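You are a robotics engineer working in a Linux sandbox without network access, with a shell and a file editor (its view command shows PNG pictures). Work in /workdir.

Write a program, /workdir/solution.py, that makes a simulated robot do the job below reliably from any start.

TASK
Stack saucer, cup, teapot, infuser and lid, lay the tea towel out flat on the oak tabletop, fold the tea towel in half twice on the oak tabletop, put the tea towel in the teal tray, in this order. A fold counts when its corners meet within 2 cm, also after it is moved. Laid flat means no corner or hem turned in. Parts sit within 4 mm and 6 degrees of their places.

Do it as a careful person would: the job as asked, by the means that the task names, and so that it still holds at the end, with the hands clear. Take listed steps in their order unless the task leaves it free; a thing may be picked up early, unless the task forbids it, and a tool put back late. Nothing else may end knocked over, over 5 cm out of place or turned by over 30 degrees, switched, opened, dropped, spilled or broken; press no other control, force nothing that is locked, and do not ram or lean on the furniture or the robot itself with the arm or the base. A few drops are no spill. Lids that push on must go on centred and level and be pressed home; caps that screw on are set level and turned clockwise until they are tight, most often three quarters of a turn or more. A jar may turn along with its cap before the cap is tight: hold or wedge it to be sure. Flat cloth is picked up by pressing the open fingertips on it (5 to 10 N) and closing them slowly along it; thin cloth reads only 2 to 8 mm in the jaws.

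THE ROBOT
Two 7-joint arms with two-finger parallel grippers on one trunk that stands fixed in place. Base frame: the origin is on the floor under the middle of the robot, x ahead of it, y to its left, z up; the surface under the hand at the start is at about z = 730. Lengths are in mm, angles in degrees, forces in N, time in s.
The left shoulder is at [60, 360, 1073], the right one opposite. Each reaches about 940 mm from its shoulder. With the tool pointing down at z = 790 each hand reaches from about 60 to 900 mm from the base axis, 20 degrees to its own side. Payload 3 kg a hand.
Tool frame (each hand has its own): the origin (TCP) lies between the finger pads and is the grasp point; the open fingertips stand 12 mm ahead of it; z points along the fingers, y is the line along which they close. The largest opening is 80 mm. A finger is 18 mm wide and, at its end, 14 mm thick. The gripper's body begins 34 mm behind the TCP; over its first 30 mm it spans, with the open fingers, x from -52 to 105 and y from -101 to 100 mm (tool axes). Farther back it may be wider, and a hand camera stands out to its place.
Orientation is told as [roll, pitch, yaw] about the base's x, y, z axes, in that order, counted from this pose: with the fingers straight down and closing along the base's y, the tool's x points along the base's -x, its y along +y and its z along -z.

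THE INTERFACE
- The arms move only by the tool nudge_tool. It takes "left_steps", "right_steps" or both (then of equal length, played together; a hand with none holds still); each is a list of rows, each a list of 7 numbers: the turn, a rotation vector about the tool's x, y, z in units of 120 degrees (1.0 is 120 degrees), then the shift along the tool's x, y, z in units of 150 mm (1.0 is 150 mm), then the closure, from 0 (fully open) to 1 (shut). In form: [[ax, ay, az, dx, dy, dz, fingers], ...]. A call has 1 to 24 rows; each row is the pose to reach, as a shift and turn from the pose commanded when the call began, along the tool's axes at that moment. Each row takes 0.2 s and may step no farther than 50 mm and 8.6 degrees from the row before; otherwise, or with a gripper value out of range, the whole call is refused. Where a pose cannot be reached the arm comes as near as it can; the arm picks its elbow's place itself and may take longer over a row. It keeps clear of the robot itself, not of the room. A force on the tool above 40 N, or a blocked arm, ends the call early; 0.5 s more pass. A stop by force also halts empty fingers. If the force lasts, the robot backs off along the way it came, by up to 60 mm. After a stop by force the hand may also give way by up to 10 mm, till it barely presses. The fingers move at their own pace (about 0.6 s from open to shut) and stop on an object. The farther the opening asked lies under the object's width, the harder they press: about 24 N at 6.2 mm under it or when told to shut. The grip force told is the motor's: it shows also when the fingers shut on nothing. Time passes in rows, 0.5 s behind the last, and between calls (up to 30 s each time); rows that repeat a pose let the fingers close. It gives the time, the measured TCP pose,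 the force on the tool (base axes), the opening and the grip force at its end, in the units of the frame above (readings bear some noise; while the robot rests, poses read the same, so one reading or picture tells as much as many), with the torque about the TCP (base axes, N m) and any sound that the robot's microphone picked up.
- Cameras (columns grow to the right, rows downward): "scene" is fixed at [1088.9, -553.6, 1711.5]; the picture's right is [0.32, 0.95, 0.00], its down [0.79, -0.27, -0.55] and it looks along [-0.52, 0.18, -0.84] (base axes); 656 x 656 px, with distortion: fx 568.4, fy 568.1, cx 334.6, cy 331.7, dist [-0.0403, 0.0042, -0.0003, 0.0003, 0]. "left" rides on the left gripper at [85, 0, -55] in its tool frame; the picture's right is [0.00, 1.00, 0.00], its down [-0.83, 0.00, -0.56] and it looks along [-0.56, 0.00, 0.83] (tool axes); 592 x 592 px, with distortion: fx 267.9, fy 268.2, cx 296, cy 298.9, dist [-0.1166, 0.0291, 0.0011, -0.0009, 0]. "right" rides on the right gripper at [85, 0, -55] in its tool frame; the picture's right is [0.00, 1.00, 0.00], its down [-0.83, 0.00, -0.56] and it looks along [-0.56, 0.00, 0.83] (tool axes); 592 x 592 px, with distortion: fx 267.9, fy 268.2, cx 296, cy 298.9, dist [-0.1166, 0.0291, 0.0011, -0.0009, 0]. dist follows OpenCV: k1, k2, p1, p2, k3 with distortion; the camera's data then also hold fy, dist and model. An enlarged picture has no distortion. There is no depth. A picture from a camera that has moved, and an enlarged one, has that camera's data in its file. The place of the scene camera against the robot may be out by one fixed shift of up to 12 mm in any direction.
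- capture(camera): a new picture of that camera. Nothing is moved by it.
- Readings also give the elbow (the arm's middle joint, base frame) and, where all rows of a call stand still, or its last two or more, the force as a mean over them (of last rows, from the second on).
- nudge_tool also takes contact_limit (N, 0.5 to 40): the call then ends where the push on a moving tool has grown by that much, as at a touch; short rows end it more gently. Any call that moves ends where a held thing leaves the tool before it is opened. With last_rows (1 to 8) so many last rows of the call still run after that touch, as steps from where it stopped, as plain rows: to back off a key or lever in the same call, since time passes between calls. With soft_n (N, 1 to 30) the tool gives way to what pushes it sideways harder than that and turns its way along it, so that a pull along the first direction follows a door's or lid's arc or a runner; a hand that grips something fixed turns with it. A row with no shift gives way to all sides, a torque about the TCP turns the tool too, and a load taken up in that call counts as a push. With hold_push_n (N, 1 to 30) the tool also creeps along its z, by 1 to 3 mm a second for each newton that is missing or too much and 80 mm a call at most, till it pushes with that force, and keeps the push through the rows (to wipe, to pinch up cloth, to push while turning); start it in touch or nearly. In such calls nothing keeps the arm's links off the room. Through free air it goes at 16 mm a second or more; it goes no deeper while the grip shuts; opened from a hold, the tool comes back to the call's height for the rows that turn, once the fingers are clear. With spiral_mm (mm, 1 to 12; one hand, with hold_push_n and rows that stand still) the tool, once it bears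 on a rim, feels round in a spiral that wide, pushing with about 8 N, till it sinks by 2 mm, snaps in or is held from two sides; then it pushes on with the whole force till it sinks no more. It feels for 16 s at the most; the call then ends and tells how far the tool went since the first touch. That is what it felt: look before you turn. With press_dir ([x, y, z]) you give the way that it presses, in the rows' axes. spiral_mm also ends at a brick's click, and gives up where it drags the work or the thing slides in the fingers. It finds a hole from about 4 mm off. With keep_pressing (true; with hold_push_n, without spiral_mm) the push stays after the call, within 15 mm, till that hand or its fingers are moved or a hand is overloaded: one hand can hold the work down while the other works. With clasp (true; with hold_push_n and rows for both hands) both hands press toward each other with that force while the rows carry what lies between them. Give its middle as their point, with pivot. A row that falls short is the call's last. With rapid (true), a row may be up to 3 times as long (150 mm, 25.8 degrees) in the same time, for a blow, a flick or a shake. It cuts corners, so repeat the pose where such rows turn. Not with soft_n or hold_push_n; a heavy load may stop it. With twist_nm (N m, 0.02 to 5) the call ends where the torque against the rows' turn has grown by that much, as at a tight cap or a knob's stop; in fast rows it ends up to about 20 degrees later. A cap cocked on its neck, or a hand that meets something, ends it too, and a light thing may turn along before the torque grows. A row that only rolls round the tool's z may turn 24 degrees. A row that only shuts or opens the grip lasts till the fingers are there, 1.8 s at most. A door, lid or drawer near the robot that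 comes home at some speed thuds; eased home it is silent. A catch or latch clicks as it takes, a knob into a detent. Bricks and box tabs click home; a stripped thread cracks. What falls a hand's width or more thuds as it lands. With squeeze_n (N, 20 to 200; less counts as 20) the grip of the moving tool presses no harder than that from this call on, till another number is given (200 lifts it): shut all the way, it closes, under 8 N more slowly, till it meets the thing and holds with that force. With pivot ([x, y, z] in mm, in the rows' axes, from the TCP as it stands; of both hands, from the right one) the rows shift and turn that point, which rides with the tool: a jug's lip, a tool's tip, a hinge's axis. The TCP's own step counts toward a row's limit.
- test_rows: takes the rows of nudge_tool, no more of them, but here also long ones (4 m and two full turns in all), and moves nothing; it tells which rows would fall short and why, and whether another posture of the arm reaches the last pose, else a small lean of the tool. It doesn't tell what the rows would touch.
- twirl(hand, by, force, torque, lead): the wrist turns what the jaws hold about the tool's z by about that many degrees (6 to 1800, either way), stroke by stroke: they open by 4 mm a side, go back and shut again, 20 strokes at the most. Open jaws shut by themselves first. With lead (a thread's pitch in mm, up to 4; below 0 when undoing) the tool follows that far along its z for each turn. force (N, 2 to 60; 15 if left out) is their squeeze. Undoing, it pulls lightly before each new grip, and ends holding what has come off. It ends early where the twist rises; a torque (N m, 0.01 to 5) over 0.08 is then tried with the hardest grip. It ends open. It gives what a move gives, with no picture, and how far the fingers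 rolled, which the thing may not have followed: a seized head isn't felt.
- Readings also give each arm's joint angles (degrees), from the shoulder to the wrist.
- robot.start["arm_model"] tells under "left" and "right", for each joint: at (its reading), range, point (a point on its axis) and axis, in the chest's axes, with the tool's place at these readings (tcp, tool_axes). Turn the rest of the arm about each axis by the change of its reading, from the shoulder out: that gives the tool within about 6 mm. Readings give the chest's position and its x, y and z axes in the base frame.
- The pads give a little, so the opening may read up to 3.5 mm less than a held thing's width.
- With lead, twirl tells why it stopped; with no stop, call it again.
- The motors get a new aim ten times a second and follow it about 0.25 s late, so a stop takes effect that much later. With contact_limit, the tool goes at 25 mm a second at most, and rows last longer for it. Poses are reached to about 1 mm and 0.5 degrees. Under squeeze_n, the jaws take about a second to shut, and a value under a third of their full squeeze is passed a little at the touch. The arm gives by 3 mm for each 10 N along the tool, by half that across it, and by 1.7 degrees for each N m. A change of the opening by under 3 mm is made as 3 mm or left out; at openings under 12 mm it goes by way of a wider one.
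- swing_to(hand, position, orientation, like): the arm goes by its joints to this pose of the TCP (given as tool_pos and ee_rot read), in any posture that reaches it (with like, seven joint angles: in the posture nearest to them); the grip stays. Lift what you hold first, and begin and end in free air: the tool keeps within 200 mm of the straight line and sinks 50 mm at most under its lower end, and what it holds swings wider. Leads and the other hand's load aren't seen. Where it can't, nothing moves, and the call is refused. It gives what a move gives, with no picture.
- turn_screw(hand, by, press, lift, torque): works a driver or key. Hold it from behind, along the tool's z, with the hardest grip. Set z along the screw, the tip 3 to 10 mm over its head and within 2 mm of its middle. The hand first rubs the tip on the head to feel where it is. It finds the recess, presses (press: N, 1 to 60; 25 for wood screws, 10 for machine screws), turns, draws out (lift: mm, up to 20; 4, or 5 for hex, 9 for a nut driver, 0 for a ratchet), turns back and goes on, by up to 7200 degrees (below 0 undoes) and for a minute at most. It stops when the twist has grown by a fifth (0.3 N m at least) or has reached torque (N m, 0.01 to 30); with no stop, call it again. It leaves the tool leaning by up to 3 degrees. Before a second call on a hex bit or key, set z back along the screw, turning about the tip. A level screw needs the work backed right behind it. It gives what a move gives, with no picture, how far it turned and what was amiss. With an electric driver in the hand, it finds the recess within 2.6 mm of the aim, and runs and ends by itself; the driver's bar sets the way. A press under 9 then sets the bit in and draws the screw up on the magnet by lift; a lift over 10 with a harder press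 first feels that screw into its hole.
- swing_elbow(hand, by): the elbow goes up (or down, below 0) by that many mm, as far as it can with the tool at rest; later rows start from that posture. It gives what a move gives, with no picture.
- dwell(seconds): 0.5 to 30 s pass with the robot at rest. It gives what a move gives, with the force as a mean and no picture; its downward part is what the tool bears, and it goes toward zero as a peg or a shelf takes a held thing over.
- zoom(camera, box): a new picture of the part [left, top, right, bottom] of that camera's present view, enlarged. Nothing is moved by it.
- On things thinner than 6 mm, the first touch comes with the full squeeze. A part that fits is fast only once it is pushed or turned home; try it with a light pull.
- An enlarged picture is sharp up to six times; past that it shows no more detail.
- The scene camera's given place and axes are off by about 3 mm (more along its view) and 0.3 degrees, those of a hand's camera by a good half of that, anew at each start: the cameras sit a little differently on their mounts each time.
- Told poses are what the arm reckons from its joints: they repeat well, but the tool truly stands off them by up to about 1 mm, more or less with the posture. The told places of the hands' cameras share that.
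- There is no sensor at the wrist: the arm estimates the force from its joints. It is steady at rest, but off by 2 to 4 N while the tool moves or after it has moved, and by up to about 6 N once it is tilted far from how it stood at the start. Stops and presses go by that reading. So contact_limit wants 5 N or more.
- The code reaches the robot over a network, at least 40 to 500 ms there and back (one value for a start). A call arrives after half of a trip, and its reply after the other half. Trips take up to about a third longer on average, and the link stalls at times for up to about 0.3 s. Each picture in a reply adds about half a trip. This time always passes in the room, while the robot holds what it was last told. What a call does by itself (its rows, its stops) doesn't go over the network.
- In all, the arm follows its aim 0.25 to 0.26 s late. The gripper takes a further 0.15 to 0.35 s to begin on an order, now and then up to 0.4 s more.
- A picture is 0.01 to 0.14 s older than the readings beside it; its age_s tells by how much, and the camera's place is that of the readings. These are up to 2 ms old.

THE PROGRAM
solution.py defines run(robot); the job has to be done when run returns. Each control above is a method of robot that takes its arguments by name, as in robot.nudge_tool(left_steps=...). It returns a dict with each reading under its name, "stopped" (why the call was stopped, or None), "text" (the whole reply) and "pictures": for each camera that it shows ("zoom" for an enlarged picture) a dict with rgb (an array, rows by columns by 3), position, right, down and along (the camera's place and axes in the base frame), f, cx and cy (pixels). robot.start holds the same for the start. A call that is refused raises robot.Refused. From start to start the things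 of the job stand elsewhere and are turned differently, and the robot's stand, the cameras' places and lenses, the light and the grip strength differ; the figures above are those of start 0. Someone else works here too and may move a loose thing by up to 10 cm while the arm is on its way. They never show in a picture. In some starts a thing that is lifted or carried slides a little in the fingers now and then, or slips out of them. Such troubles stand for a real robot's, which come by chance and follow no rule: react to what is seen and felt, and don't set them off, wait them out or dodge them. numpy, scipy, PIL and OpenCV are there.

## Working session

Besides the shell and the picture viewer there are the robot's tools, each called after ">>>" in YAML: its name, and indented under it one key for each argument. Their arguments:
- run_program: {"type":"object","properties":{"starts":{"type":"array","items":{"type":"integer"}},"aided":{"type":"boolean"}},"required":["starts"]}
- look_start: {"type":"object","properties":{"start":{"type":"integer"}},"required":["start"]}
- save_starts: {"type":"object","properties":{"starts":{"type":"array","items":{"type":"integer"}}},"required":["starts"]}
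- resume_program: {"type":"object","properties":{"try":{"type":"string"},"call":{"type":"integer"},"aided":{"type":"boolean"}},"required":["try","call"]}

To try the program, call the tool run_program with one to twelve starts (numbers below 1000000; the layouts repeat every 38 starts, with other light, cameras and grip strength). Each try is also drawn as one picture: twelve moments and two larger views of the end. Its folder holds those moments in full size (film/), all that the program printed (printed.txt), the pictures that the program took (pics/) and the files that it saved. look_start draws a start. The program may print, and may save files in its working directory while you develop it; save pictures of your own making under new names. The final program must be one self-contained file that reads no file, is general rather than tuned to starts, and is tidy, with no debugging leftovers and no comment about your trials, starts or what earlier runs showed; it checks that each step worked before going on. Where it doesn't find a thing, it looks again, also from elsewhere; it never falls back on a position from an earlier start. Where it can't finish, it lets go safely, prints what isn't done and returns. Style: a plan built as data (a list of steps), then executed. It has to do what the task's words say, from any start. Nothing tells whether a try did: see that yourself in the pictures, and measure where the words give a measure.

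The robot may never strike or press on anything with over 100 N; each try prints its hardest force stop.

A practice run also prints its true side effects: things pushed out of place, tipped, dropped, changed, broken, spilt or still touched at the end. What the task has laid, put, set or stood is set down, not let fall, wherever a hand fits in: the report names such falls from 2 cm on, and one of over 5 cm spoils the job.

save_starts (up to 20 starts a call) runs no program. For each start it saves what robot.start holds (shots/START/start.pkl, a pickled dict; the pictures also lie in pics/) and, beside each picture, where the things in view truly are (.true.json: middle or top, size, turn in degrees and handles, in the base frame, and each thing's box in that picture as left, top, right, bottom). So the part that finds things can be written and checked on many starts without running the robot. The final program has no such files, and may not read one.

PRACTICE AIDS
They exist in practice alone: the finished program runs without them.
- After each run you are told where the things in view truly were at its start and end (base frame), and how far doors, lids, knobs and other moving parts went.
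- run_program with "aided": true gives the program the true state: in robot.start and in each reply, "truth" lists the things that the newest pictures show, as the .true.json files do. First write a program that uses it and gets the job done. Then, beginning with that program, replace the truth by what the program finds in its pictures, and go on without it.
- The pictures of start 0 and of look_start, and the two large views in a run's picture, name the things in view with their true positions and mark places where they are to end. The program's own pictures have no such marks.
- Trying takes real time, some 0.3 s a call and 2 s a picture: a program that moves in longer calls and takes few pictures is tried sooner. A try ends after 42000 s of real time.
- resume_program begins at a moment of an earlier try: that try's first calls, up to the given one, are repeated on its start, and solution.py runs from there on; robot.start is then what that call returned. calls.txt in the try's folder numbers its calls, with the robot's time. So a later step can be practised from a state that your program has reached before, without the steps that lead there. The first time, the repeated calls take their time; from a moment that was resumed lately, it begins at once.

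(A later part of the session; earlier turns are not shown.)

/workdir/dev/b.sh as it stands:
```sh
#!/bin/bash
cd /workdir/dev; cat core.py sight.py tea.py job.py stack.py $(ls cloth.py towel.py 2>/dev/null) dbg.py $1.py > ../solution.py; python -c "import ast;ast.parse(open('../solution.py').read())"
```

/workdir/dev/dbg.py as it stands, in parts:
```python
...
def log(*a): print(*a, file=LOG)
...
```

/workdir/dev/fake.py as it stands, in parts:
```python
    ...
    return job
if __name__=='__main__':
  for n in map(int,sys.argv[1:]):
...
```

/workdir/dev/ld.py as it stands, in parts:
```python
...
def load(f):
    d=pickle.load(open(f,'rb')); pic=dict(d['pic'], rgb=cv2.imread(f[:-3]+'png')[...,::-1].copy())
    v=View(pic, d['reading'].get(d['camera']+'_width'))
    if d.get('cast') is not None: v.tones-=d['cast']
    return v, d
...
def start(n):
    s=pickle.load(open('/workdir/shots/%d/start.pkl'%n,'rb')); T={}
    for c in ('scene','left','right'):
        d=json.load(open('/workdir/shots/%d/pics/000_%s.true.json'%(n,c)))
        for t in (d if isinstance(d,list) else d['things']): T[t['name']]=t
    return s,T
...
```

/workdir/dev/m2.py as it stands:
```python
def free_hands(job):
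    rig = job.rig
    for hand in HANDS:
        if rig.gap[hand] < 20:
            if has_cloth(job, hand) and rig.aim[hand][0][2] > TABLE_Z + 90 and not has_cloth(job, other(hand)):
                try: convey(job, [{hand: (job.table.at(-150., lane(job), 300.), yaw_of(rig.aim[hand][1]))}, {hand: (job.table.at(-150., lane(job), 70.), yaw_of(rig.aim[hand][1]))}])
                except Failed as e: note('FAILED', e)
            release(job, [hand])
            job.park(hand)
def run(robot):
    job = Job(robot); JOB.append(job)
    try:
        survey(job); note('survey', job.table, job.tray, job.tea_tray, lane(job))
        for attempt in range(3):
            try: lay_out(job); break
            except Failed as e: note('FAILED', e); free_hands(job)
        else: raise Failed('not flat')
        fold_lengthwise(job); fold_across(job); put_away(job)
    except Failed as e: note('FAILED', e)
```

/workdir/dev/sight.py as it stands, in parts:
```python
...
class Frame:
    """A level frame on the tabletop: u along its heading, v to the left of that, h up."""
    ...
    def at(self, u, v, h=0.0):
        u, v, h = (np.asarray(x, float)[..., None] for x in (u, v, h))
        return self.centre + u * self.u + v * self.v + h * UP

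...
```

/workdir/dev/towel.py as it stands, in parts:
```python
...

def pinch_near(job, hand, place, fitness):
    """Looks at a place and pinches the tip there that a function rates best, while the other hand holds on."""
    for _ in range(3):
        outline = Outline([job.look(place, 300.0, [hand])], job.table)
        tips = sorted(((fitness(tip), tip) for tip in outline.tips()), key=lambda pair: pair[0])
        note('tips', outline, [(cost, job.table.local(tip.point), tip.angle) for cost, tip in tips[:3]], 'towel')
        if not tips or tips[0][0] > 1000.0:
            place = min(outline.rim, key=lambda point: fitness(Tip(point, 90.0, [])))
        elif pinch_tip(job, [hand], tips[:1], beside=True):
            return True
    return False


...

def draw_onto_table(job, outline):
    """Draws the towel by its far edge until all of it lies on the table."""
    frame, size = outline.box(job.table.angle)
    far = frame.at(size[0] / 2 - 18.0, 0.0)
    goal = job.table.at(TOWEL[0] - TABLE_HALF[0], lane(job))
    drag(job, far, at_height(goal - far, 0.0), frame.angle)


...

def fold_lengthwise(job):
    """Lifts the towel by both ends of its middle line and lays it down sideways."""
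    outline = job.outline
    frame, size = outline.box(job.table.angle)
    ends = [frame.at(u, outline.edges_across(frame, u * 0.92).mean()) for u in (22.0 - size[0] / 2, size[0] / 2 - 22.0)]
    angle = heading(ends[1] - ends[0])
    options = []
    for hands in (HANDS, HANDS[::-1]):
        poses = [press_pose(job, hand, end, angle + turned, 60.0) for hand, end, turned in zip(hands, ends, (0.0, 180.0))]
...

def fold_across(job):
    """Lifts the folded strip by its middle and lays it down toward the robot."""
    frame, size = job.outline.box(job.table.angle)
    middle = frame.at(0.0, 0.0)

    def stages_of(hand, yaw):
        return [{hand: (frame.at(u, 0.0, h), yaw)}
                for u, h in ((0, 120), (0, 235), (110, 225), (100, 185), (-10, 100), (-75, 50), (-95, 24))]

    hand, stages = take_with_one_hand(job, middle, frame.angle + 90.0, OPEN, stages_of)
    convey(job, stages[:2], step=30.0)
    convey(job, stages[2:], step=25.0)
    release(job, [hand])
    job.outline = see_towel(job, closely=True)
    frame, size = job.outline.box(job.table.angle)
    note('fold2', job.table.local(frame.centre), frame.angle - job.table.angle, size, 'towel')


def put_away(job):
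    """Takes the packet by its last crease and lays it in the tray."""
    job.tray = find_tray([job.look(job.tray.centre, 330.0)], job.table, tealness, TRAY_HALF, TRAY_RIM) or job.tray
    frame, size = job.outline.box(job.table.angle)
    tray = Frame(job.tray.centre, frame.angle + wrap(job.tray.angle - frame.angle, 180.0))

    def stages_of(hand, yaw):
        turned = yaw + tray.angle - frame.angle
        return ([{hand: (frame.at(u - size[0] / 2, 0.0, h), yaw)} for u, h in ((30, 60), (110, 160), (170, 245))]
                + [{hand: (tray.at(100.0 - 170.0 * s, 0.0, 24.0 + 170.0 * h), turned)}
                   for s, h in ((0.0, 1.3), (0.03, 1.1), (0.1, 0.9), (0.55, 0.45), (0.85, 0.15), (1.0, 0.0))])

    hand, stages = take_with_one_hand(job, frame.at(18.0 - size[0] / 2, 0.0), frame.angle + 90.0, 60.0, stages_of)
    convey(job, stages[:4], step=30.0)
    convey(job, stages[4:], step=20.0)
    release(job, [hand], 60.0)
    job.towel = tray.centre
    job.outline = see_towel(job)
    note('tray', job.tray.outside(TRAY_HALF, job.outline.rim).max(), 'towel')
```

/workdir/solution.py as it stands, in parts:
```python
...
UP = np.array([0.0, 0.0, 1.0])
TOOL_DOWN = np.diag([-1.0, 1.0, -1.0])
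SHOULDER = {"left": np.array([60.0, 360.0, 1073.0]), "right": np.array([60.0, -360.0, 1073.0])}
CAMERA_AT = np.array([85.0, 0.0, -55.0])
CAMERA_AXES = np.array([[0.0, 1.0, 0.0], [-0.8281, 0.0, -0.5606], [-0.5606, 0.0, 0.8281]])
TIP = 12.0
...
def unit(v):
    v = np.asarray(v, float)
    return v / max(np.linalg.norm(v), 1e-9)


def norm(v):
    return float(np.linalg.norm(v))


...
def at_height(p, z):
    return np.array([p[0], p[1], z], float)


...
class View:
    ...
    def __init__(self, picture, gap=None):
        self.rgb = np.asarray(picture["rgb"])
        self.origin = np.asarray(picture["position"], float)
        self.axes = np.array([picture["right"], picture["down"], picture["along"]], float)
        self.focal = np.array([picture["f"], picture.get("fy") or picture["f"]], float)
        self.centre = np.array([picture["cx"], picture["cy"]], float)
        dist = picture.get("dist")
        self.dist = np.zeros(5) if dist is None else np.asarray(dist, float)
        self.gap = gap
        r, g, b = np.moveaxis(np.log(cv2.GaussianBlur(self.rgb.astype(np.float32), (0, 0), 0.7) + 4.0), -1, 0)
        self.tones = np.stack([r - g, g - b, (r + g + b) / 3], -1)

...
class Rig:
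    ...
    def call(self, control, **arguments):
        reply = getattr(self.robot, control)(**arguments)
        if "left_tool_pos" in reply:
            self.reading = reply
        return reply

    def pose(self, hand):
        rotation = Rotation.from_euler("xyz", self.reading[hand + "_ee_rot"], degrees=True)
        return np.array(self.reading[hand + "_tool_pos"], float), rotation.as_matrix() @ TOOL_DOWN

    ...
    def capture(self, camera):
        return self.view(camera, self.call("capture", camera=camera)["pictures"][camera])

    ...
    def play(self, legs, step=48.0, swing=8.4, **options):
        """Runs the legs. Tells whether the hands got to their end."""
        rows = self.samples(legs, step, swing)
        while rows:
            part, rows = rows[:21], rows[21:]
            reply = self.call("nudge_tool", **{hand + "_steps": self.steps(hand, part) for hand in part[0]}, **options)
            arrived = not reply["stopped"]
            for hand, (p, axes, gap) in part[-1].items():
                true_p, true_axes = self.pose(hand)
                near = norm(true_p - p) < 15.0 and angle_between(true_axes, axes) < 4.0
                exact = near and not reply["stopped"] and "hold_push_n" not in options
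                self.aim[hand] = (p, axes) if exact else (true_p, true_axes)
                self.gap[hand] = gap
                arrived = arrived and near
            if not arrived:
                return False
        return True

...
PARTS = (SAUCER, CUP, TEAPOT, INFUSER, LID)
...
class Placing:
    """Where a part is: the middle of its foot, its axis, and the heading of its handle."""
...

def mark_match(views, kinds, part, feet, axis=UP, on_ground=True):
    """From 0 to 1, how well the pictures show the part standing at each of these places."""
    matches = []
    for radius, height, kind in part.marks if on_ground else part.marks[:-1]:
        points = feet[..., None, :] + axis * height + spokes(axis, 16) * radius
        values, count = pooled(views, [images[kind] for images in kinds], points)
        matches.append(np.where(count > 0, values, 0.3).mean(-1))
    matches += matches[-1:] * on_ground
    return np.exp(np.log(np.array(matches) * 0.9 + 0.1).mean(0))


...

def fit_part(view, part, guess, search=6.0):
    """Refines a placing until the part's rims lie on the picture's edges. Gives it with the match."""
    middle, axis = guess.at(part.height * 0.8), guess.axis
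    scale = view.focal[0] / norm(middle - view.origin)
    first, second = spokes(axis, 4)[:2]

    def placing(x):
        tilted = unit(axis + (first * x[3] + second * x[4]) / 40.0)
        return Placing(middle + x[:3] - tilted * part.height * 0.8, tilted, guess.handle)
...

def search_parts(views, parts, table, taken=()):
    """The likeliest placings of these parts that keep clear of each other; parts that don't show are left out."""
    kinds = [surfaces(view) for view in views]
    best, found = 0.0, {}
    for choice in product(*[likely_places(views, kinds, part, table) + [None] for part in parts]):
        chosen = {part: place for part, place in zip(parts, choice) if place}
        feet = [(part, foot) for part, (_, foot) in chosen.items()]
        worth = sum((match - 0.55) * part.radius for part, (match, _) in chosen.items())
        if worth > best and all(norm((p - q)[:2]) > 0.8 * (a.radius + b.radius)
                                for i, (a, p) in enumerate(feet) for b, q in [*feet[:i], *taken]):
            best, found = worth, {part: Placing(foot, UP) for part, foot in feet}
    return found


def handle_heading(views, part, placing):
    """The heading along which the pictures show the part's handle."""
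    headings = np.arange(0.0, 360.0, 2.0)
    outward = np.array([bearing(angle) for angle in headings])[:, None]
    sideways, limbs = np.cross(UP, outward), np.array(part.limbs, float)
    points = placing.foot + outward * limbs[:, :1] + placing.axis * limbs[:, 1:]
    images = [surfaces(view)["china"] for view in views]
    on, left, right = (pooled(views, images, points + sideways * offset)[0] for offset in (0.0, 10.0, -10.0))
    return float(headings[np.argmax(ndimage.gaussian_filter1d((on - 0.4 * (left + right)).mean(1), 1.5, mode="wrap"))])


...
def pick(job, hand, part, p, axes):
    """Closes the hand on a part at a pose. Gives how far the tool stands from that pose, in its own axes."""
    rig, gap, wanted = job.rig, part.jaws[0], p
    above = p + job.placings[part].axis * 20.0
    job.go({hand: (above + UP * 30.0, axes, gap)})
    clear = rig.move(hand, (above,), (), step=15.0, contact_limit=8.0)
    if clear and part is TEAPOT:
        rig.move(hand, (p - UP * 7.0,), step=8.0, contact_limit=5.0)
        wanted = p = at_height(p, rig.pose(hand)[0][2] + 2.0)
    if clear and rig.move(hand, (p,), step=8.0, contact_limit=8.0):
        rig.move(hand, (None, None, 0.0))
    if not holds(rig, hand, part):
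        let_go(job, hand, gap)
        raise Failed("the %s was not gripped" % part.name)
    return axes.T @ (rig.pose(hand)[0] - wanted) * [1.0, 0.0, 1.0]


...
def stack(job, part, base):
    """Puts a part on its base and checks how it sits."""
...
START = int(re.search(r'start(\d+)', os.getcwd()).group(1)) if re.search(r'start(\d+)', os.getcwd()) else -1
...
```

```bash
cd /workdir && python - <<'E'
s=open('dev/m2.py').read()
s+='''    except Exception:
        import traceback; log(traceback.format_exc())
'''
open('dev/m2.py','w').write(s)
E
dev/b.sh m2
```

```text
(no output)
```

>>> run_program:
  starts: [0,4,32,1,3,26,7,2,10,9,12,19]
  aided: true

```text
start 0: the program ran to its end; ended at 0 s after 0 calls; force stops 0; side effects: none; picture: runs/036_start0/film.png
truly, at the start (base frame, mm): blue-rimmed saucer middle [385.0, -170.0, 741.0], turned -90.0 degrees; wide teacup middle [520.0, -170.0, 759.0], turned 90.0 degrees; little teapot middle [608.0, -93.0, 770.0], turned -90.0 degrees; tea infuser middle [455.0, -47.0, 758.0], turned -90.0 degrees; teapot lid middle [368.0, -47.0, 748.0], turned -90.0 degrees; tea towel middle [549.0, -422.0, 750.0], its own corners [[488.0, -400.0, 737.0], [448.0, -464.0, 731.0], [528.0, -448.0, 758.0], [670.0, -305.0, 731.0]], 26% lying open; oak tabletop top [561.0, -400.0, 730.0], turned -90.0 degrees; basket top [493.0, -701.0, 734.0], turned -92.0 degrees; wooden tea tray middle [490.0, -122.0, 737.0], turned -90.0 degrees; pepper mill middle [950.0, 110.0, 960.0], turned 0.0 degrees; coffee mill middle [990.0, -130.0, 982.0], turned 0.0 degrees; coffee mill drawer middle [990.0, -157.0, 944.0], slid to -0.0 (shut 0.0, open 70.0); teal tray middle [493.0, -701.0, 747.0], turned -92.0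 degrees; coffee mill crank middle [1048.0, -130.0, 1088.0], turned to -0.0 degrees (shut 0.0, open 360.0)
truly, at the end (base frame, mm): blue-rimmed saucer middle [385.0, -170.0, 741.0], turned -90.0 degrees; wide teacup middle [520.0, -170.0, 759.0], turned 90.0 degrees; little teapot middle [608.0, -93.0, 770.0], turned -90.0 degrees; tea infuser middle [455.0, -47.0, 758.0], turned -90.0 degrees; teapot lid middle [368.0, -47.0, 748.0], turned -90.0 degrees; tea towel middle [549.0, -422.0, 750.0], its own corners [[488.0, -400.0, 737.0], [448.0, -464.0, 731.0], [528.0, -448.0, 758.0], [670.0, -305.0, 731.0]], 26% lying open; oak tabletop top [561.0, -400.0, 730.0], turned -90.0 degrees; basket top [493.0, -701.0, 734.0], turned -92.0 degrees; wooden tea tray middle [490.0, -122.0, 737.0], turned -90.0 degrees; pepper mill middle [950.0, 110.0, 960.0], turned 0.0 degrees; coffee mill middle [990.0, -130.0, 982.0], turned 0.0 degrees; coffee mill drawer middle [990.0, -157.0, 944.0], slid to -0.0 (shut 0.0, open 70.0); teal tray middle [493.0, -701.0, 747.0], turned -92.0 degrees; coffee mill crank middle [1048.0, -130.0, 1088.0], turned to -0.0 degrees (shut 0.0, open 360.0)
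truly, parts that move: coffee mill drawer slides from 0 (shut) to 70 (open) mm: -0 at the start, -0 to -0 on the way, -0 at the end; coffee mill crank turns from 0 (shut) to 360 (open) degrees: -0 at the start, -0 to -0 on the way, -0 at the end

start 4: the program ran to its end; ended at 0 s after 0 calls; force stops 0; side effects: none; picture: runs/036_start4/film.png
truly, at the start (base frame, mm): blue-rimmed saucer middle [435.0, -170.0, 741.0], turned -90.0 degrees; wide teacup middle [570.0, -170.0, 759.0], turned 90.0 degrees; little teapot middle [658.0, -93.0, 770.0], turned -90.0 degrees; tea infuser middle [505.0, -47.0, 758.0], turned -90.0 degrees; teapot lid middle [418.0, -47.0, 748.0], turned -90.0 degrees; tea towel middle [592.0, -403.0, 752.0], its own corners [[519.0, -380.0, 735.0], [491.0, -449.0, 731.0], [581.0, -465.0, 762.0], [677.0, -289.0, 731.0]], 21% lying open; oak tabletop top [611.0, -400.0, 730.0], turned -90.0 degrees; basket top [490.0, -695.0, 734.0], turned -95.0 degrees; teal tray middle [490.0, -695.0, 747.0], turned -95.0 degrees; wooden tea tray middle [540.0, -122.0, 737.0], turned -90.0 degrees
truly, at the end (base frame, mm): blue-rimmed saucer middle [435.0, -170.0, 741.0], turned -90.0 degrees; wide teacup middle [570.0, -170.0, 759.0], turned 90.0 degrees; little teapot middle [658.0, -93.0, 770.0], turned -90.0 degrees; tea infuser middle [505.0, -47.0, 758.0], turned -90.0 degrees; teapot lid middle [418.0, -47.0, 748.0], turned -90.0 degrees; tea towel middle [592.0, -403.0, 752.0], its own corners [[519.0, -380.0, 735.0], [491.0, -449.0, 731.0], [581.0, -465.0, 762.0], [677.0, -289.0, 731.0]], 21% lying open; oak tabletop top [611.0, -400.0, 730.0], turned -90.0 degrees; basket top [490.0, -695.0, 734.0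], turned -95.0 degrees; teal tray middle [490.0, -695.0, 747.0], turned -95.0 degrees; wooden tea tray middle [540.0, -122.0, 737.0], turned -90.0 degrees

start 32: the program ran to its end; ended at 0 s after 0 calls; force stops 0; side effects: none; picture: runs/036_start32/film.png
truly, at the start (base frame, mm): blue-rimmed saucer middle [324.0, -133.0, 741.0], turned -86.0 degrees; wide teacup middle [459.0, -124.0, 759.0], turned 94.0 degrees; little teapot middle [544.0, 5.0, 771.0], turned 4.0 degrees; tea infuser middle [385.0, -6.0, 758.0], turned -86.0 degrees; teapot lid middle [299.0, -12.0, 748.0], turned -86.0 degrees; tea towel middle [474.0, -356.0, 747.0], its own corners [[418.0, -343.0, 735.0], [388.0, -444.0, 738.0], [404.0, -369.0, 766.0], [535.0, -228.0, 731.0]], 30% lying open; oak tabletop top [511.0, -350.0, 730.0], turned -90.0 degrees; basket top [416.0, -652.0, 734.0], turned -86.0 degrees; wooden tea tray middle [426.0, -78.0, 737.0], turned -86.0 degrees; teal tray middle [416.0, -652.0, 747.0], turned -86.0 degrees
truly, at the end (base frame, mm): blue-rimmed saucer middle [324.0, -133.0, 741.0], turned -86.0 degrees; wide teacup middle [459.0, -124.0, 759.0], turned 94.0 degrees; little teapot middle [544.0, 5.0, 771.0], turned 4.0 degrees; tea infuser middle [385.0, -6.0, 758.0], turned -86.0 degrees; teapot lid middle [299.0, -12.0, 748.0], turned -86.0 degrees; tea towel middle [474.0, -356.0, 747.0], its own corners [[418.0, -343.0, 735.0], [388.0, -444.0, 738.0], [404.0, -369.0, 766.0], [535.0, -228.0, 731.0]], 30% lying open; oak tabletop top [511.0, -350.0, 730.0], turned -90.0 degrees; basket top [416.0, -652.0, 734.0], turned -86.0 degrees; wooden tea tray middle [426.0, -78.0, 737.0], turned -86.0 degrees; teal tray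 middle [416.0, -652.0, 747.0], turned -86.0 degrees

start 1: the program ran to its end; ended at 0 s after 0 calls; force stops 0; side effects: none; picture: runs/036_start1/film.png
truly, at the start (base frame, mm): blue-rimmed saucer middle [531.0, 170.0, 741.0], turned -88.0 degrees; wide teacup middle [665.0, 174.0, 759.0], turned 92.0 degrees; little teapot middle [751.0, 253.0, 770.0], turned -88.0 degrees; tea infuser middle [597.0, 295.0, 758.0], turned -88.0 degrees; teapot lid middle [510.0, 292.0, 748.0], turned -88.0 degrees; tea towel middle [680.0, -69.0, 749.0], its own corners [[616.0, -49.0, 731.0], [600.0, -128.0, 740.0], [612.0, -90.0, 790.0], [763.0, 44.0, 731.0]], 27% lying open; oak tabletop top [711.0, -50.0, 730.0], turned -90.0 degrees; basket top [643.0, -353.0, 734.0], turned -91.0 degrees; wooden tea tray middle [634.0, 221.0, 737.0], turned -88.0 degrees; teal tray middle [643.0, -353.0, 747.0], turned -91.0 degrees
truly, at the end (base frame, mm): blue-rimmed saucer middle [531.0, 170.0, 741.0], turned -88.0 degrees; wide teacup middle [665.0, 174.0, 759.0], turned 92.0 degrees; little teapot middle [751.0, 253.0, 770.0], turned -88.0 degrees; tea infuser middle [597.0, 295.0, 758.0], turned -88.0 degrees; teapot lid middle [510.0, 292.0, 748.0], turned -88.0 degrees; tea towel middle [680.0, -69.0, 749.0], its own corners [[616.0, -49.0, 731.0], [600.0, -128.0, 740.0], [612.0, -90.0, 790.0], [763.0, 44.0, 731.0]], 27% lying open; oak tabletop top [711.0, -50.0, 730.0], turned -90.0 degrees; basket top [643.0, -353.0, 734.0], turned -91.0 degrees; wooden tea tray middle [634.0, 221.0, 737.0], turned -88.0 degrees; teal tray middle [643.0, -353.0, 747.0], turned -91.0 degrees

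start 3: the program ran to its end; ended at 0 s after 0 calls; force stops 0; side effects: none; picture: runs/036_start3/film.png
truly, at the start (base frame, mm): blue-rimmed saucer middle [435.0, 180.0, 741.0], turned -90.0 degrees; wide teacup middle [570.0, 180.0, 759.0], turned 90.0 degrees; little teapot middle [658.0, 257.0, 770.0], turned -90.0 degrees; tea infuser middle [505.0, 303.0, 758.0], turned -90.0 degrees; teapot lid middle [418.0, 303.0, 748.0], turned -90.0 degrees; tea towel middle [617.0, -49.0, 748.0], its own corners [[552.0, -31.0, 731.0], [529.0, -118.0, 742.0], [539.0, -50.0, 770.0], [708.0, 47.0, 731.0]], 29% lying open; oak tabletop top [611.0, -50.0, 730.0], turned -90.0 degrees; basket top [537.0, -345.0, 734.0], turned -93.0 degrees; teal tray middle [537.0, -345.0, 747.0], turned -93.0 degrees; wooden tea tray middle [540.0, 228.0, 737.0], turned -90.0 degrees
truly, at the end (base frame, mm): blue-rimmed saucer middle [435.0, 180.0, 741.0], turned -90.0 degrees; wide teacup middle [570.0, 180.0, 759.0], turned 90.0 degrees; little teapot middle [658.0, 257.0, 770.0], turned -90.0 degrees; tea infuser middle [505.0, 303.0, 758.0], turned -90.0 degrees; teapot lid middle [418.0, 303.0, 748.0], turned -90.0 degrees; tea towel middle [617.0, -49.0, 748.0], its own corners [[552.0, -31.0, 731.0], [529.0, -118.0, 742.0], [539.0, -50.0, 770.0], [708.0, 47.0, 731.0]], 29% lying open; oak tabletop top [611.0, -50.0, 730.0], turned -90.0 degrees; basket top [537.0, -345.0, 734.0], turned -93.0 degrees; teal tray middle [537.0, -345.0, 747.0], turned -93.0 degrees; wooden tea tray middle [540.0, 228.0, 737.0], turned -90.0 degrees

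start 26: the program ran to its end; ended at 0 s after 0 calls; force stops 0; side effects: none; picture: runs/036_start26/film.png
truly, at the start (base frame, mm): blue-rimmed saucer middle [332.0, 182.0, 741.0], turned -91.0 degrees; wide teacup middle [467.0, 179.0, 759.0], turned 89.0 degrees; little teapot middle [556.0, 253.0, 770.0], turned -91.0 degrees; tea infuser middle [405.0, 304.0, 758.0], turned -91.0 degrees; teapot lid middle [318.0, 306.0, 748.0], turned -91.0 degrees; tea towel middle [415.0, -70.0, 750.0], its own corners [[339.0, -57.0, 732.0], [306.0, -119.0, 733.0], [409.0, -115.0, 754.0], [488.0, 39.0, 731.0]], 23% lying open; oak tabletop top [511.0, -50.0, 730.0], turned -90.0 degrees; basket top [436.0, -351.0, 734.0], turned -90.0 degrees; teal tray middle [436.0, -351.0, 747.0], turned -90.0 degrees; wooden tea tray middle [438.0, 228.0, 737.0], turned -91.0 degrees; cover board middle [690.0, -288.0, 607.0], turned -90.0 degrees; coffee mill middle [940.0, 220.0, 982.0], turned 0.0 degrees; coffee mill drawer middle [940.0, 193.0, 944.0], slid to -0.0 (shut 0.0, open 70.0); pepper mill middle [900.0, 460.0, 960.0], turned 0.0 degrees
truly, at the end (base frame, mm): blue-rimmed saucer middle [332.0, 182.0, 741.0], turned -91.0 degrees; wide teacup middle [467.0, 179.0, 759.0], turned 89.0 degrees; little teapot middle [556.0, 253.0, 770.0], turned -91.0 degrees; tea infuser middle [405.0, 304.0, 758.0], turned -91.0 degrees; teapot lid middle [318.0, 306.0, 748.0], turned -91.0 degrees; tea towel middle [415.0, -70.0, 750.0], its own corners [[339.0, -57.0, 732.0], [306.0, -119.0, 733.0], [409.0, -115.0, 754.0], [488.0, 39.0, 731.0]], 23% lying open; oak tabletop top [511.0, -50.0, 730.0], turned -90.0 degrees; basket top [436.0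, -351.0, 734.0], turned -90.0 degrees; teal tray middle [436.0, -351.0, 747.0], turned -90.0 degrees; wooden tea tray middle [438.0, 228.0, 737.0], turned -91.0 degrees; cover board middle [690.0, -288.0, 607.0], turned -90.0 degrees; coffee mill middle [940.0, 220.0, 982.0], turned 0.0 degrees; coffee mill drawer middle [940.0, 193.0, 944.0], slid to -0.0 (shut 0.0, open 70.0); pepper mill middle [900.0, 460.0, 960.0], turned 0.0 degrees
truly, parts that move: coffee mill drawer slides from 0 (shut) to 70 (open) mm: -0 at the start, -0 to -0 on the way, -0 at the end

start 7: the program ran to its end; ended at 0 s after 0 calls; force stops 0; side effects: none; picture: runs/036_start7/film.png
truly, at the start (base frame, mm): blue-rimmed saucer middle [485.0, 230.0, 741.0], turned -90.0 degrees; wide teacup middle [620.0, 230.0, 759.0], turned 90.0 degrees; little teapot middle [708.0, 307.0, 770.0], turned -90.0 degrees; tea infuser middle [555.0, 353.0, 758.0], turned -90.0 degrees; teapot lid middle [468.0, 353.0, 748.0], turned -90.0 degrees; tea towel middle [563.0, -13.0, 751.0], its own corners [[523.0, -12.0, 731.0], [498.0, -99.0, 731.0], [528.0, -78.0, 798.0], [597.0, 124.0, 731.0]], 25% lying open; oak tabletop top [661.0, 0.0, 730.0], turned -90.0 degrees; basket top [622.0, -304.0, 734.0], turned -93.0 degrees; wooden tea tray middle [590.0, 278.0, 737.0], turned -90.0 degrees; teal tray middle [622.0, -304.0, 747.0], turned -93.0 degrees
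truly, at the end (base frame, mm): blue-rimmed saucer middle [485.0, 230.0, 741.0], turned -90.0 degrees; wide teacup middle [620.0, 230.0, 759.0], turned 90.0 degrees; little teapot middle [708.0, 307.0, 770.0], turned -90.0 degrees; tea infuser middle [555.0, 353.0, 758.0], turned -90.0 degrees; teapot lid middle [468.0, 353.0, 748.0], turned -90.0 degrees; tea towel middle [563.0, -13.0, 751.0], its own corners [[523.0, -12.0, 731.0], [498.0, -99.0, 731.0], [528.0, -78.0, 798.0], [597.0, 124.0, 731.0]], 25% lying open; oak tabletop top [661.0, 0.0, 730.0], turned -90.0 degrees; basket top [622.0, -304.0, 734.0], turned -93.0 degrees; wooden tea tray middle [590.0, 278.0, 737.0], turned -90.0 degrees; teal tray middle [622.0, -304.0, 747.0], turned -93.0 degrees

start 2: the program ran to its end; ended at 0 s after 0 calls; force stops 0; side effects: none; picture: runs/036_start2/film.png
truly, at the start (base frame, mm): blue-rimmed saucer middle [357.0, 117.0, 741.0], turned -45.0 degrees; wide teacup middle [452.0, 212.0, 759.0], turned 135.0 degrees; little teapot middle [461.0, 328.0, 770.0], turned -45.0 degrees; tea infuser middle [320.0, 253.0, 758.0], turned -45.0 degrees; teapot lid middle [258.0, 192.0, 748.0], turned -45.0 degrees; tea towel middle [583.0, 57.0, 748.0], its own corners [[528.0, 14.0, 734.0], [580.0, -61.0, 749.0], [606.0, 34.0, 790.0], [547.0, 201.0, 731.0]], 24% lying open; oak tabletop top [644.0, 78.0, 730.0], turned -45.0 degrees; basket top [783.0, -198.0, 734.0], turned -43.0 degrees; coffee mill drawer middle [776.0, 554.0, 944.0], slid to -0.0 (shut 0.0, open 70.0); coffee mill middle [757.0, 573.0, 982.0], turned 45.0 degrees; wooden tea tray middle [397.0, 225.0, 737.0], turned -45.0 degrees; sponge middle [919.0, 594.0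, 916.0], turned -145.0 degrees
truly, at the end (base frame, mm): blue-rimmed saucer middle [357.0, 117.0, 741.0], turned -45.0 degrees; wide teacup middle [452.0, 212.0, 759.0], turned 135.0 degrees; little teapot middle [461.0, 328.0, 770.0], turned -45.0 degrees; tea infuser middle [320.0, 253.0, 758.0], turned -45.0 degrees; teapot lid middle [258.0, 192.0, 748.0], turned -45.0 degrees; tea towel middle [583.0, 57.0, 748.0], its own corners [[528.0, 14.0, 734.0], [580.0, -61.0, 749.0], [606.0, 34.0, 790.0], [547.0, 201.0, 731.0]], 24% lying open; oak tabletop top [644.0, 78.0, 730.0], turned -45.0 degrees; basket top [783.0, -198.0, 734.0], turned -43.0 degrees; coffee mill drawer middle [776.0, 554.0, 944.0], slid to -0.0 (shut 0.0, open 70.0); coffee mill middle [757.0, 573.0, 982.0], turned 45.0 degrees; wooden tea tray middle [397.0, 225.0, 737.0], turned -45.0 degrees; sponge middle [919.0, 594.0, 916.0], turned -145.0 degrees
truly, parts that move: coffee mill drawer slides from 0 (shut) to 70 (open) mm: -0 at the start, -0 to -0 on the way, -0 at the end

start 10: the program ran to its end; ended at 0 s after 0 calls; force stops 0; side effects: none; picture: runs/036_start10/film.png
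truly, at the start (base frame, mm): blue-rimmed saucer middle [357.0, 187.0, 741.0], turned -45.0 degrees; wide teacup middle [453.0, 283.0, 759.0], turned 135.0 degrees; little teapot middle [461.0, 399.0, 770.0], turned -45.0 degrees; tea infuser middle [320.0, 324.0, 758.0], turned -45.0 degrees; teapot lid middle [258.0, 262.0, 748.0], turned -45.0 degrees; tea towel middle [641.0, 135.0, 752.0], its own corners [[585.0, 94.0, 731.0], [625.0, 25.0, 737.0], [662.0, 91.0, 767.0], [613.0, 272.0, 731.0]], 21% lying open; oak tabletop top [644.0, 149.0, 730.0], turned -45.0 degrees; basket top [824.0, -87.0, 734.0], turned -44.0 degrees; wooden tea tray middle [397.0, 296.0, 737.0], turned -45.0 degrees; coffee mill middle [757.0, 643.0, 982.0], turned 45.0 degrees; coffee mill drawer middle [776.0, 624.0, 944.0], slid to -0.0 (shut 0.0, open 70.0)
truly, at the end (base frame, mm): blue-rimmed saucer middle [357.0, 187.0, 741.0], turned -45.0 degrees; wide teacup middle [453.0, 283.0, 759.0], turned 135.0 degrees; little teapot middle [461.0, 399.0, 770.0], turned -45.0 degrees; tea infuser middle [320.0, 324.0, 758.0], turned -45.0 degrees; teapot lid middle [258.0, 262.0, 748.0], turned -45.0 degrees; tea towel middle [641.0, 135.0, 752.0], its own corners [[585.0, 94.0, 731.0], [625.0, 25.0, 737.0], [662.0, 91.0, 767.0], [613.0, 272.0, 731.0]], 21% lying open; oak tabletop top [644.0, 149.0, 730.0], turned -45.0 degrees; basket top [824.0, -87.0, 734.0], turned -44.0 degrees; wooden tea tray middle [397.0, 296.0, 737.0], turned -45.0 degrees; coffee mill middle [757.0, 643.0, 982.0], turned 45.0 degrees; coffee mill drawer middle [776.0, 624.0, 944.0], slid to -0.0 (shut 0.0, open 70.0)
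truly, parts that move: coffee mill drawer slides from 0 (shut) to 70 (open) mm: -0 at the start, -0 to -0 on the way, -0 at the end

start 9: the program ran to its end; ended at 0 s after 0 calls; force stops 0; side effects: none; picture: runs/036_start9/film.png
truly, at the start (base frame, mm): blue-rimmed saucer middle [392.0, 81.0, 741.0], turned -45.0 degrees; wide teacup middle [488.0, 177.0, 759.0], turned 135.0 degrees; little teapot middle [496.0, 293.0, 770.0], turned -45.0 degrees; tea infuser middle [355.0, 218.0, 758.0], turned -45.0 degrees; teapot lid middle [293.0, 156.0, 748.0], turned -45.0 degrees; tea towel middle [660.0, 25.0, 748.0], its own corners [[592.0, -4.0, 736.0], [619.0, -82.0, 735.0], [700.0, -25.0, 761.0], [654.0, 120.0, 731.0]], 24% lying open; oak tabletop top [680.0, 43.0, 730.0], turned -45.0 degrees; basket top [825.0, -234.0, 734.0], turned -44.0 degrees; wooden tea tray middle [433.0, 190.0, 737.0], turned -45.0 degrees; teal tray middle [825.0, -234.0, 747.0], turned -44.0 degrees; coffee mill middle [792.0, 537.0, 982.0], turned 45.0 degrees; coffee mill drawer middle [811.0, 518.0, 944.0], slid to -0.0 (shut 0.0, open 70.0)
truly, at the end (base frame, mm): blue-rimmed saucer middle [392.0, 81.0, 741.0], turned -45.0 degrees; wide teacup middle [488.0, 177.0, 759.0], turned 135.0 degrees; little teapot middle [496.0, 293.0, 770.0], turned -45.0 degrees; tea infuser middle [355.0, 218.0, 758.0], turned -45.0 degrees; teapot lid middle [293.0, 156.0, 748.0], turned -45.0 degrees; tea towel middle [660.0, 25.0, 748.0], its own corners [[592.0, -4.0, 736.0], [619.0, -82.0, 735.0], [700.0, -25.0, 761.0], [654.0, 120.0, 731.0]], 24% lying open; oak tabletop top [680.0, 43.0, 730.0], turned -45.0 degrees; basket top [825.0, -234.0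, 734.0], turned -44.0 degrees; wooden tea tray middle [433.0, 190.0, 737.0], turned -45.0 degrees; teal tray middle [825.0, -234.0, 747.0], turned -44.0 degrees; coffee mill middle [792.0, 537.0, 982.0], turned 45.0 degrees; coffee mill drawer middle [811.0, 518.0, 944.0], slid to -0.0 (shut 0.0, open 70.0)
truly, parts that move: coffee mill drawer slides from 0 (shut) to 70 (open) mm: -0 at the start, -0 to -0 on the way, -0 at the end

start 12: the program ran to its end; ended at 0 s after 0 calls; force stops 0; side effects: none; picture: runs/036_start12/film.png
truly, at the start (base frame, mm): blue-rimmed saucer middle [392.0, 152.0, 741.0], turned -45.0 degrees; wide teacup middle [488.0, 248.0, 759.0], turned 135.0 degrees; little teapot middle [496.0, 364.0, 770.0], turned -45.0 degrees; tea infuser middle [355.0, 288.0, 758.0], turned -45.0 degrees; teapot lid middle [293.0, 227.0, 748.0], turned -45.0 degrees; tea towel middle [610.0, 62.0, 748.0], its own corners [[541.0, 33.0, 731.0], [546.0, -38.0, 731.0], [641.0, -14.0, 759.0], [624.0, 179.0, 752.0]], 24% lying open; oak tabletop top [680.0, 114.0, 730.0], turned -45.0 degrees; basket top [817.0, -166.0, 734.0], turned -47.0 degrees; wooden tea tray middle [433.0, 260.0, 737.0], turned -45.0 degrees; teal tray middle [817.0, -166.0, 747.0], turned -47.0 degrees; coffee mill middle [792.0, 608.0, 982.0], turned 45.0 degrees; coffee mill drawer middle [811.0, 589.0, 944.0], slid to -0.0 (shut 0.0, open 70.0)
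truly, at the end (base frame, mm): blue-rimmed saucer middle [392.0, 152.0, 741.0], turned -45.0 degrees; wide teacup middle [488.0, 248.0, 759.0], turned 135.0 degrees; little teapot middle [496.0, 364.0, 770.0], turned -45.0 degrees; tea infuser middle [355.0, 288.0, 758.0], turned -45.0 degrees; teapot lid middle [293.0, 227.0, 748.0], turned -45.0 degrees; tea towel middle [610.0, 62.0, 748.0], its own corners [[541.0, 33.0, 731.0], [546.0, -38.0, 731.0], [641.0, -14.0, 759.0], [624.0, 179.0, 752.0]], 24% lying open; oak tabletop top [680.0, 114.0, 730.0], turned -45.0 degrees; basket top [817.0, -166.0, 734.0], turned -47.0 degrees; wooden tea tray middle [433.0, 260.0, 737.0], turned -45.0 degrees; teal tray middle [817.0, -166.0, 747.0], turned -47.0 degrees; coffee mill middle [792.0, 608.0, 982.0], turned 45.0 degrees; coffee mill drawer middle [811.0, 589.0, 944.0], slid to -0.0 (shut 0.0, open 70.0)
truly, parts that move: coffee mill drawer slides from 0 (shut) to 70 (open) mm: -0 at the start, -0 to -0 on the way, -0 at the end

start 19: the program ran to its end; ended at 0 s after 0 calls; force stops 0; side effects: none; picture: runs/036_start19/film.png
truly, at the start (base frame, mm): blue-rimmed saucer middle [437.0, 164.0, 741.0], turned -87.0 degrees; wide teacup middle [572.0, 172.0, 759.0], turned 93.0 degrees; little teapot middle [655.0, 253.0, 770.0], turned -87.0 degrees; tea infuser middle [500.0, 291.0, 758.0], turned -87.0 degrees; teapot lid middle [413.0, 285.0, 748.0], turned -87.0 degrees; tea towel middle [628.0, -46.0, 749.0], its own corners [[557.0, -26.0, 731.0], [538.0, -110.0, 731.0], [588.0, -102.0, 775.0], [679.0, 67.0, 731.0]], 23% lying open; oak tabletop top [611.0, -50.0, 730.0], turned -90.0 degrees; basket top [524.0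, -347.0, 734.0], turned -95.0 degrees; teal tray middle [524.0, -347.0, 747.0], turned -95.0 degrees; wooden tea tray middle [539.0, 218.0, 737.0], turned -87.0 degrees; lock cover middle [830.0, -228.0, 623.0], turned -90.0 degrees; lock case middle [790.0, -50.0, 615.0], turned -90.0 degrees; cover board middle [790.0, -288.0, 607.0], turned -90.0 degrees
truly, at the end (base frame, mm): blue-rimmed saucer middle [437.0, 164.0, 741.0], turned -87.0 degrees; wide teacup middle [572.0, 172.0, 759.0], turned 93.0 degrees; little teapot middle [655.0, 253.0, 770.0], turned -87.0 degrees; tea infuser middle [500.0, 291.0, 758.0], turned -87.0 degrees; teapot lid middle [413.0, 285.0, 748.0], turned -87.0 degrees; tea towel middle [628.0, -46.0, 749.0], its own corners [[557.0, -26.0, 731.0], [538.0, -110.0, 731.0], [588.0, -102.0, 775.0], [679.0, 67.0, 731.0]], 23% lying open; oak tabletop top [611.0, -50.0, 730.0], turned -90.0 degrees; basket top [524.0, -347.0, 734.0], turned -95.0 degrees; teal tray middle [524.0, -347.0, 747.0], turned -95.0 degrees; wooden tea tray middle [539.0, 218.0, 737.0], turned -87.0 degrees; lock cover middle [830.0, -228.0, 623.0], turned -90.0 degrees; lock case middle [790.0, -50.0, 615.0], turned -90.0 degrees; cover board middle [790.0, -288.0, 607.0], turned -90.0 degrees
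```

```bash
cd /workdir && tail -20 runs/036_start0/log.txt
```

```text
Traceback (most recent call last):
  File "solution.py", line 1706, in run
    survey(job); note('survey', job.table, job.tray, job.tea_tray, lane(job))
    ~~~~~~^^^^^
  File "solution.py", line 794, in survey
    job.table = job.table or find_table(views)
                             ~~~~~~~~~~^^^^^^^
  File "solution.py", line 433, in find_table
    frame = best_rectangle(views, images, (600.0, 0.0), np.arange(-75.0, 76.0, 3.0), TABLE_HALF, 30.0, 550.0)
  File "solution.py", line 421, in best_rectangle
    points = Frame(around, angle).grid(half[0] + span, half[1] + span, step, h)
             ~~~~~^^^^^^^^^^^^^^^
  File "solution.py", line 345, in __init__
    self.centre, self.angle = at_height(centre, TABLE_Z), float(angle)
                              ~~~~~~~~~^^^^^^^^^^^^^^^^^
  File "solution.py", line 60, in at_height
    return np.asarray(p, float) * [1.0, 1.0, 0.0] + UP * z
           ~~~~~~~~~~~~~~~~~~~~~^~~~~~~~~~~~~~~~~
ValueError: operands could not be broadcast together with shapes (2,) (3,) 
```

```bash
cd /workdir && sed -i 's/best_rectangle(views, images, (600.0, 0.0), /best_rectangle(views, images, (600.0, 0.0, 0.0), /' dev/sight.py && cat > dev/mock.py <<'E'
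# smoke test of solution.py on a kinematics-free mock robot: python dev/mock.py START [-v]
import sys, pickle, json, inspect as insp, numpy as np, cv2, time
from scipy.spatial.transform import Rotation
G={'__name__':'sol'}; exec(compile(open('/workdir/solution.py').read(),'solution.py','exec'),G)
globals().update({k:G[k] for k in ('Frame','TOOL_DOWN','CAMERA_AT','CAMERA_AXES','UP','Placing','PARTS','bearing','norm','unit','at_height')})
N=int(sys.argv[1]); S=pickle.load(open('/workdir/shots/%d/start.pkl'%N,'rb')); T={}
for c in ('scene','left','right'):
    d=json.load(open('/workdir/shots/%d/pics/000_%s.true.json'%(N,c)))
    for t in (d if isinstance(d,list) else d['things']): T[t['name']]=t
t=T['oak tabletop']; TB=Frame(np.array(t.get('top',t.get('centre')),float),t['yaw']+90)
def rect(u,v,a,b): return TB.at(u+np.array([-a,a,a,-a])/2,v+np.array([-b,-b,b,b])/2)
class Mock:
    class Refused(Exception): pass
    def __init__(s):
        s.start=S; s.r={k:v for k,v in S.items() if k not in('pictures','truth')}; s.t=0; s.state='heap'; s.calls=0
        s.pose={h:(np.array(S[h+'_tool_pos'],float),Rotation.from_euler('xyz',S[h+'_ee_rot'],degrees=True).as_matrix()@TOOL_DOWN) for h in('left','right')}
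    def reply(s,stopped=None,**k):
        for h,(p,a) in s.pose.items(): s.r[h+'_tool_pos']=p.round(2).tolist(); s.r[h+'_ee_rot']=Rotation.from_matrix(a@TOOL_DOWN).as_euler('xyz',degrees=True).round(2).tolist()
        s.r['time_s']=round(s.t,1); s.calls+=1; return dict(s.r,stopped=stopped,text='',**k)
    def frames(s): return {f.function:f.frame.f_locals for f in insp.stack(0)}
    def nudge_tool(s,**k):
        F=s.frames(); stopped=None
        for h in('left','right'):
            rows=k.get(h+'_steps')
            if not rows: continue
            R=np.array(rows); assert 1<=len(R)<=24 and R.shape[1]==7 and np.isfinite(R).all()
            assert norm(np.diff(np.vstack([np.zeros(3),R[:,3:6]*150]),axis=0)).max()<=50.01
            q=Rotation.from_rotvec(np.vstack([np.zeros(3),R[:,:3]*120]),degrees=True); d=(q[:-1].inv()*q[1:]).as_rotvec(degrees=True)
            assert np.all((norm(d)<8.61)|((norm(d[:,:2])<1e-3)&(norm(d)<24))),d
            p,a=s.pose[h]; r=R[-1].copy()
            if 'stretch' in F: r[3:6]*=max(0,1-(22 if F['stretch']['longest']>400 else 50)/2/norm(r[3:6]*150))
            if 'lower' in F and 'contact_limit' in k: stopped='touch'; r[3:6]*=1-F['lower']['beyond']/norm(r[3:6]*150)
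            p,a=p+a@r[3:6]*150,a@q[-1].as_matrix()
            if 'hold_push_n' in k: p=at_height(p,744.)
            s.pose[h]=(p,a); w=80*(1-r[6]); part=next((f['part'] for f in F.values() if 'part' in f),None)
            s.r[h+'_width']=w if w>1 else part.jaws[1] if part and part.jaws else 2.0
        s.t+=0.2*len(R)+0.8
        for name in('spread','draw_onto_table','fold_lengthwise','fold_across','put_away'):
            if name in F and 'release' in F: s.state=name
        return s.reply(stopped)
    def test_rows(s,**k):
        assert all(len(v)<=24 for v in k.values()); return {'text':''}
    def dwell(s,**k): return s.reply()
    def towel(s):
        F=s.frames()
        if 'pinch_near' in F:
            f=F['pinch_near']; tip=at_height(f['place'],730); p=at_height(f['job'].rig.aim[G['other'](f['hand'])][0],730); w=np.cross(UP,unit(p-tip))*60
            return np.array([tip,(tip+p)/2+w,p,(tip+p)/2-w])
        return {'heap':TB.at([-120,-140,-20,60,-10],[30,-70,-80,120,70]),'spread':rect(-150,0,272,270),'draw_onto_table':rect(-70,0,392,270),'fold_lengthwise':rect(-70,0,392,134),'fold_across':rect(-80,0,194,134),'put_away':rect(-80,-300,194,134)}[s.state]
    def capture(s,camera,name=None):
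        pic=dict(S['pictures'][camera])
        if camera!='scene':
            p,a=s.pose[camera]; ax=CAMERA_AXES@a.T; pic.update(position=p+a@CAMERA_AT,right=ax[0],down=ax[1],along=ax[2])
        n=pic['rgb'].shape[0]; px=np.stack(np.meshgrid(np.arange(n),np.arange(n)),-1).reshape(-1,1,2).astype(np.float32)
        xy=cv2.undistortPoints(px,np.array([[pic['f'],0,pic['cx']],[0,pic['fy'],pic['cy']],[0,0,1]]),np.array(pic['dist'],float))[:,0]
        ray=np.c_[xy,np.ones(len(xy))]@np.array([pic['right'],pic['down'],pic['along']]); o=np.array(pic['position'])
        rgb=np.full((n*n,3),90,np.uint8)
        for poly,h,col in((rect(0,0,572,840),0,(185,144,98)),(rect(-71,278,350,240),14,(150,95,62)),(rect(-80,-300,250,182),35,(50,125,125)),(s.towel(),2,(190,200,70))):
            P=o+ray*((730+h-o[2])/np.minimum(ray[:,2:],-1e-3)); m=np.zeros((1500,1500),np.uint8)
            cv2.fillPoly(m,[((poly[:,:2]+[200,900])*16).astype(np.int32)],1,shift=4); ij=np.clip(np.round(P[:,:2]+[200,900]),0,1499).astype(int)
            rgb[m[ij[:,1],ij[:,0]]>0]=col
        pic['rgb']=rgb.reshape(n,n,3); return s.reply(pictures={name or camera:pic})
    def zoom(s,camera,box): return s.capture(camera,'zoom')
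AT=[(-176,230),(-41,230),(47,307),(-106,353),(-193,353)]
G['search_parts']=lambda views,parts,table,taken=():{p:Placing(TB.at(*AT[PARTS.index(p)],4.),UP) for p in parts}
G['handle_heading']=lambda v,p,pl: pl.handle or TB.angle+90
G['fit_part']=lambda v,p,g,search=6.:(Placing(g.foot.copy(),g.axis,g.handle),0.7)
G['mark_match']=lambda *a,**k:0.9
if 'log' in G:
    cv2.imwrite=lambda *a:None; G['os'].makedirs=lambda *a,**k:None; G['open']=lambda *a:open('/dev/null','wb')
    G['log']=lambda *a: print(*[str(x)[:1500 if 'Traceback' in str(x) else 200] for x in a]) if '-v' in sys.argv or any(k in ' '.join(map(str,a)) for k in('FAILED','Traceback')) else None
m=Mock(); t=time.time(); G['run'](m); print(N,'state',m.state,'sim s',round(m.t),'calls',m.calls,'cpu %.0f'%(time.time()-t))
E
dev/b.sh m2; cd /tmp; python /workdir/dev/mock.py 0
```

```text
Traceback (most recent call last):
  File "solution.py", line 1708, in run
    try: lay_out(job); break
         ~~~~~~~^^^^^
  File "solution.py", line 1528, in lay_out
    take_short_edge(job, outline)
    ~~~~~~~~~~~~~~~^^^^^^^^^^^^^^
  File "solution.py", line 1434, in take_short_edge
    keeper, stages, corner = take_diagonal(job, outline)
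                             ~~~~~~~~~~~~~^^^^^^^^^^^^^^
  File "solution.py", line 1409, in take_diagonal
    holder = pinch_tip(job, HANDS, tips + [(100.0, Tip(outline.middle, 0.0, [(outline.middle, 0.0), (outline.middle, 90.0)]))])
  File "solution.py", line 1302, in pinch_tip
    if pinch(job, {hand: (p, axes)}, 40.0):
       ~~~~~^^^^^^^^^^^^^^^^^^^^^^^^^^^^^^
  File "solution.py", line 1278, in pinch
    press(job, poses, gap, force, True)
    ~~~~~^^^^^^^^^^^^^^^^^^^^^^^^^^^^^^
  File "solution.py", line 1273, in press
    rig.play(legs, hold_push_n=force, press_dir=[float(x) for x in -poses[hands[0]][1][2]])
    ~~~~~~~~^^^^^^^^^^^^^^^^^^^^^^^^^^^^^^^^^^^^^^^^^^^^^^^^^^^^^^^^^^^^^^^^^^^^^^^^^^^^^^^
  File "solution.py", line 289, in play
    reply = self.call("nudge_tool", **{hand + "_steps": self.steps(hand, part) for hand in part[0]}, **options)
  File "solution.py", line 1645, in _logged
    rep = _call(self, control, **kw); NCALL[0] += 1
  File "solution.py", line 219, in call
    reply = getattr(self.robot, control)(**arguments)
  File "/workdir/dev/mock.py", line 36, in nudge_tool
    s.r[h+'_width']=w if w>1 else part.ja
0 state heap sim s 20 calls 11 cpu 5
```

```bash
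cd /workdir && sed -i "s/if 'part' in f),None)/if isinstance(f.get('part'),G['Part'])),None)/; s/str(x)\[:1500 if/(str(x)[-700:] if 'Traceback' in str(x) else str(x))[:1500 if/" dev/mock.py; cd /tmp; python /workdir/dev/mock.py 0
```

```text
0 state put_away sim s 217 calls 95 cpu 13
```

```bash
cd /workdir && dev/b.sh m1; (cd /tmp; for n in 0 2; do python /workdir/dev/mock.py $n; done); dev/b.sh m2; cd /tmp; for n in 4 32 26 9 12 1; do python /workdir/dev/mock.py $n; done
```

```text
0 state heap sim s 164 calls 104 cpu 20
2 state heap sim s 176 calls 105 cpu 17
   > FAILED the hands do not reach the towel's ends
4 state draw_onto_table sim s 126 calls 55 cpu 10
32 state put_away sim s 211 calls 95 cpu 11
26 state put_away sim s 205 calls 92 cpu 13
9 state put_away sim s 226 calls 97 cpu 13
12 state put_away sim s 223 calls 97 cpu 14
   > FAILED the hands do not reach the towel's ends
1 state draw_onto_table sim s 124 calls 54 cpu 9
```

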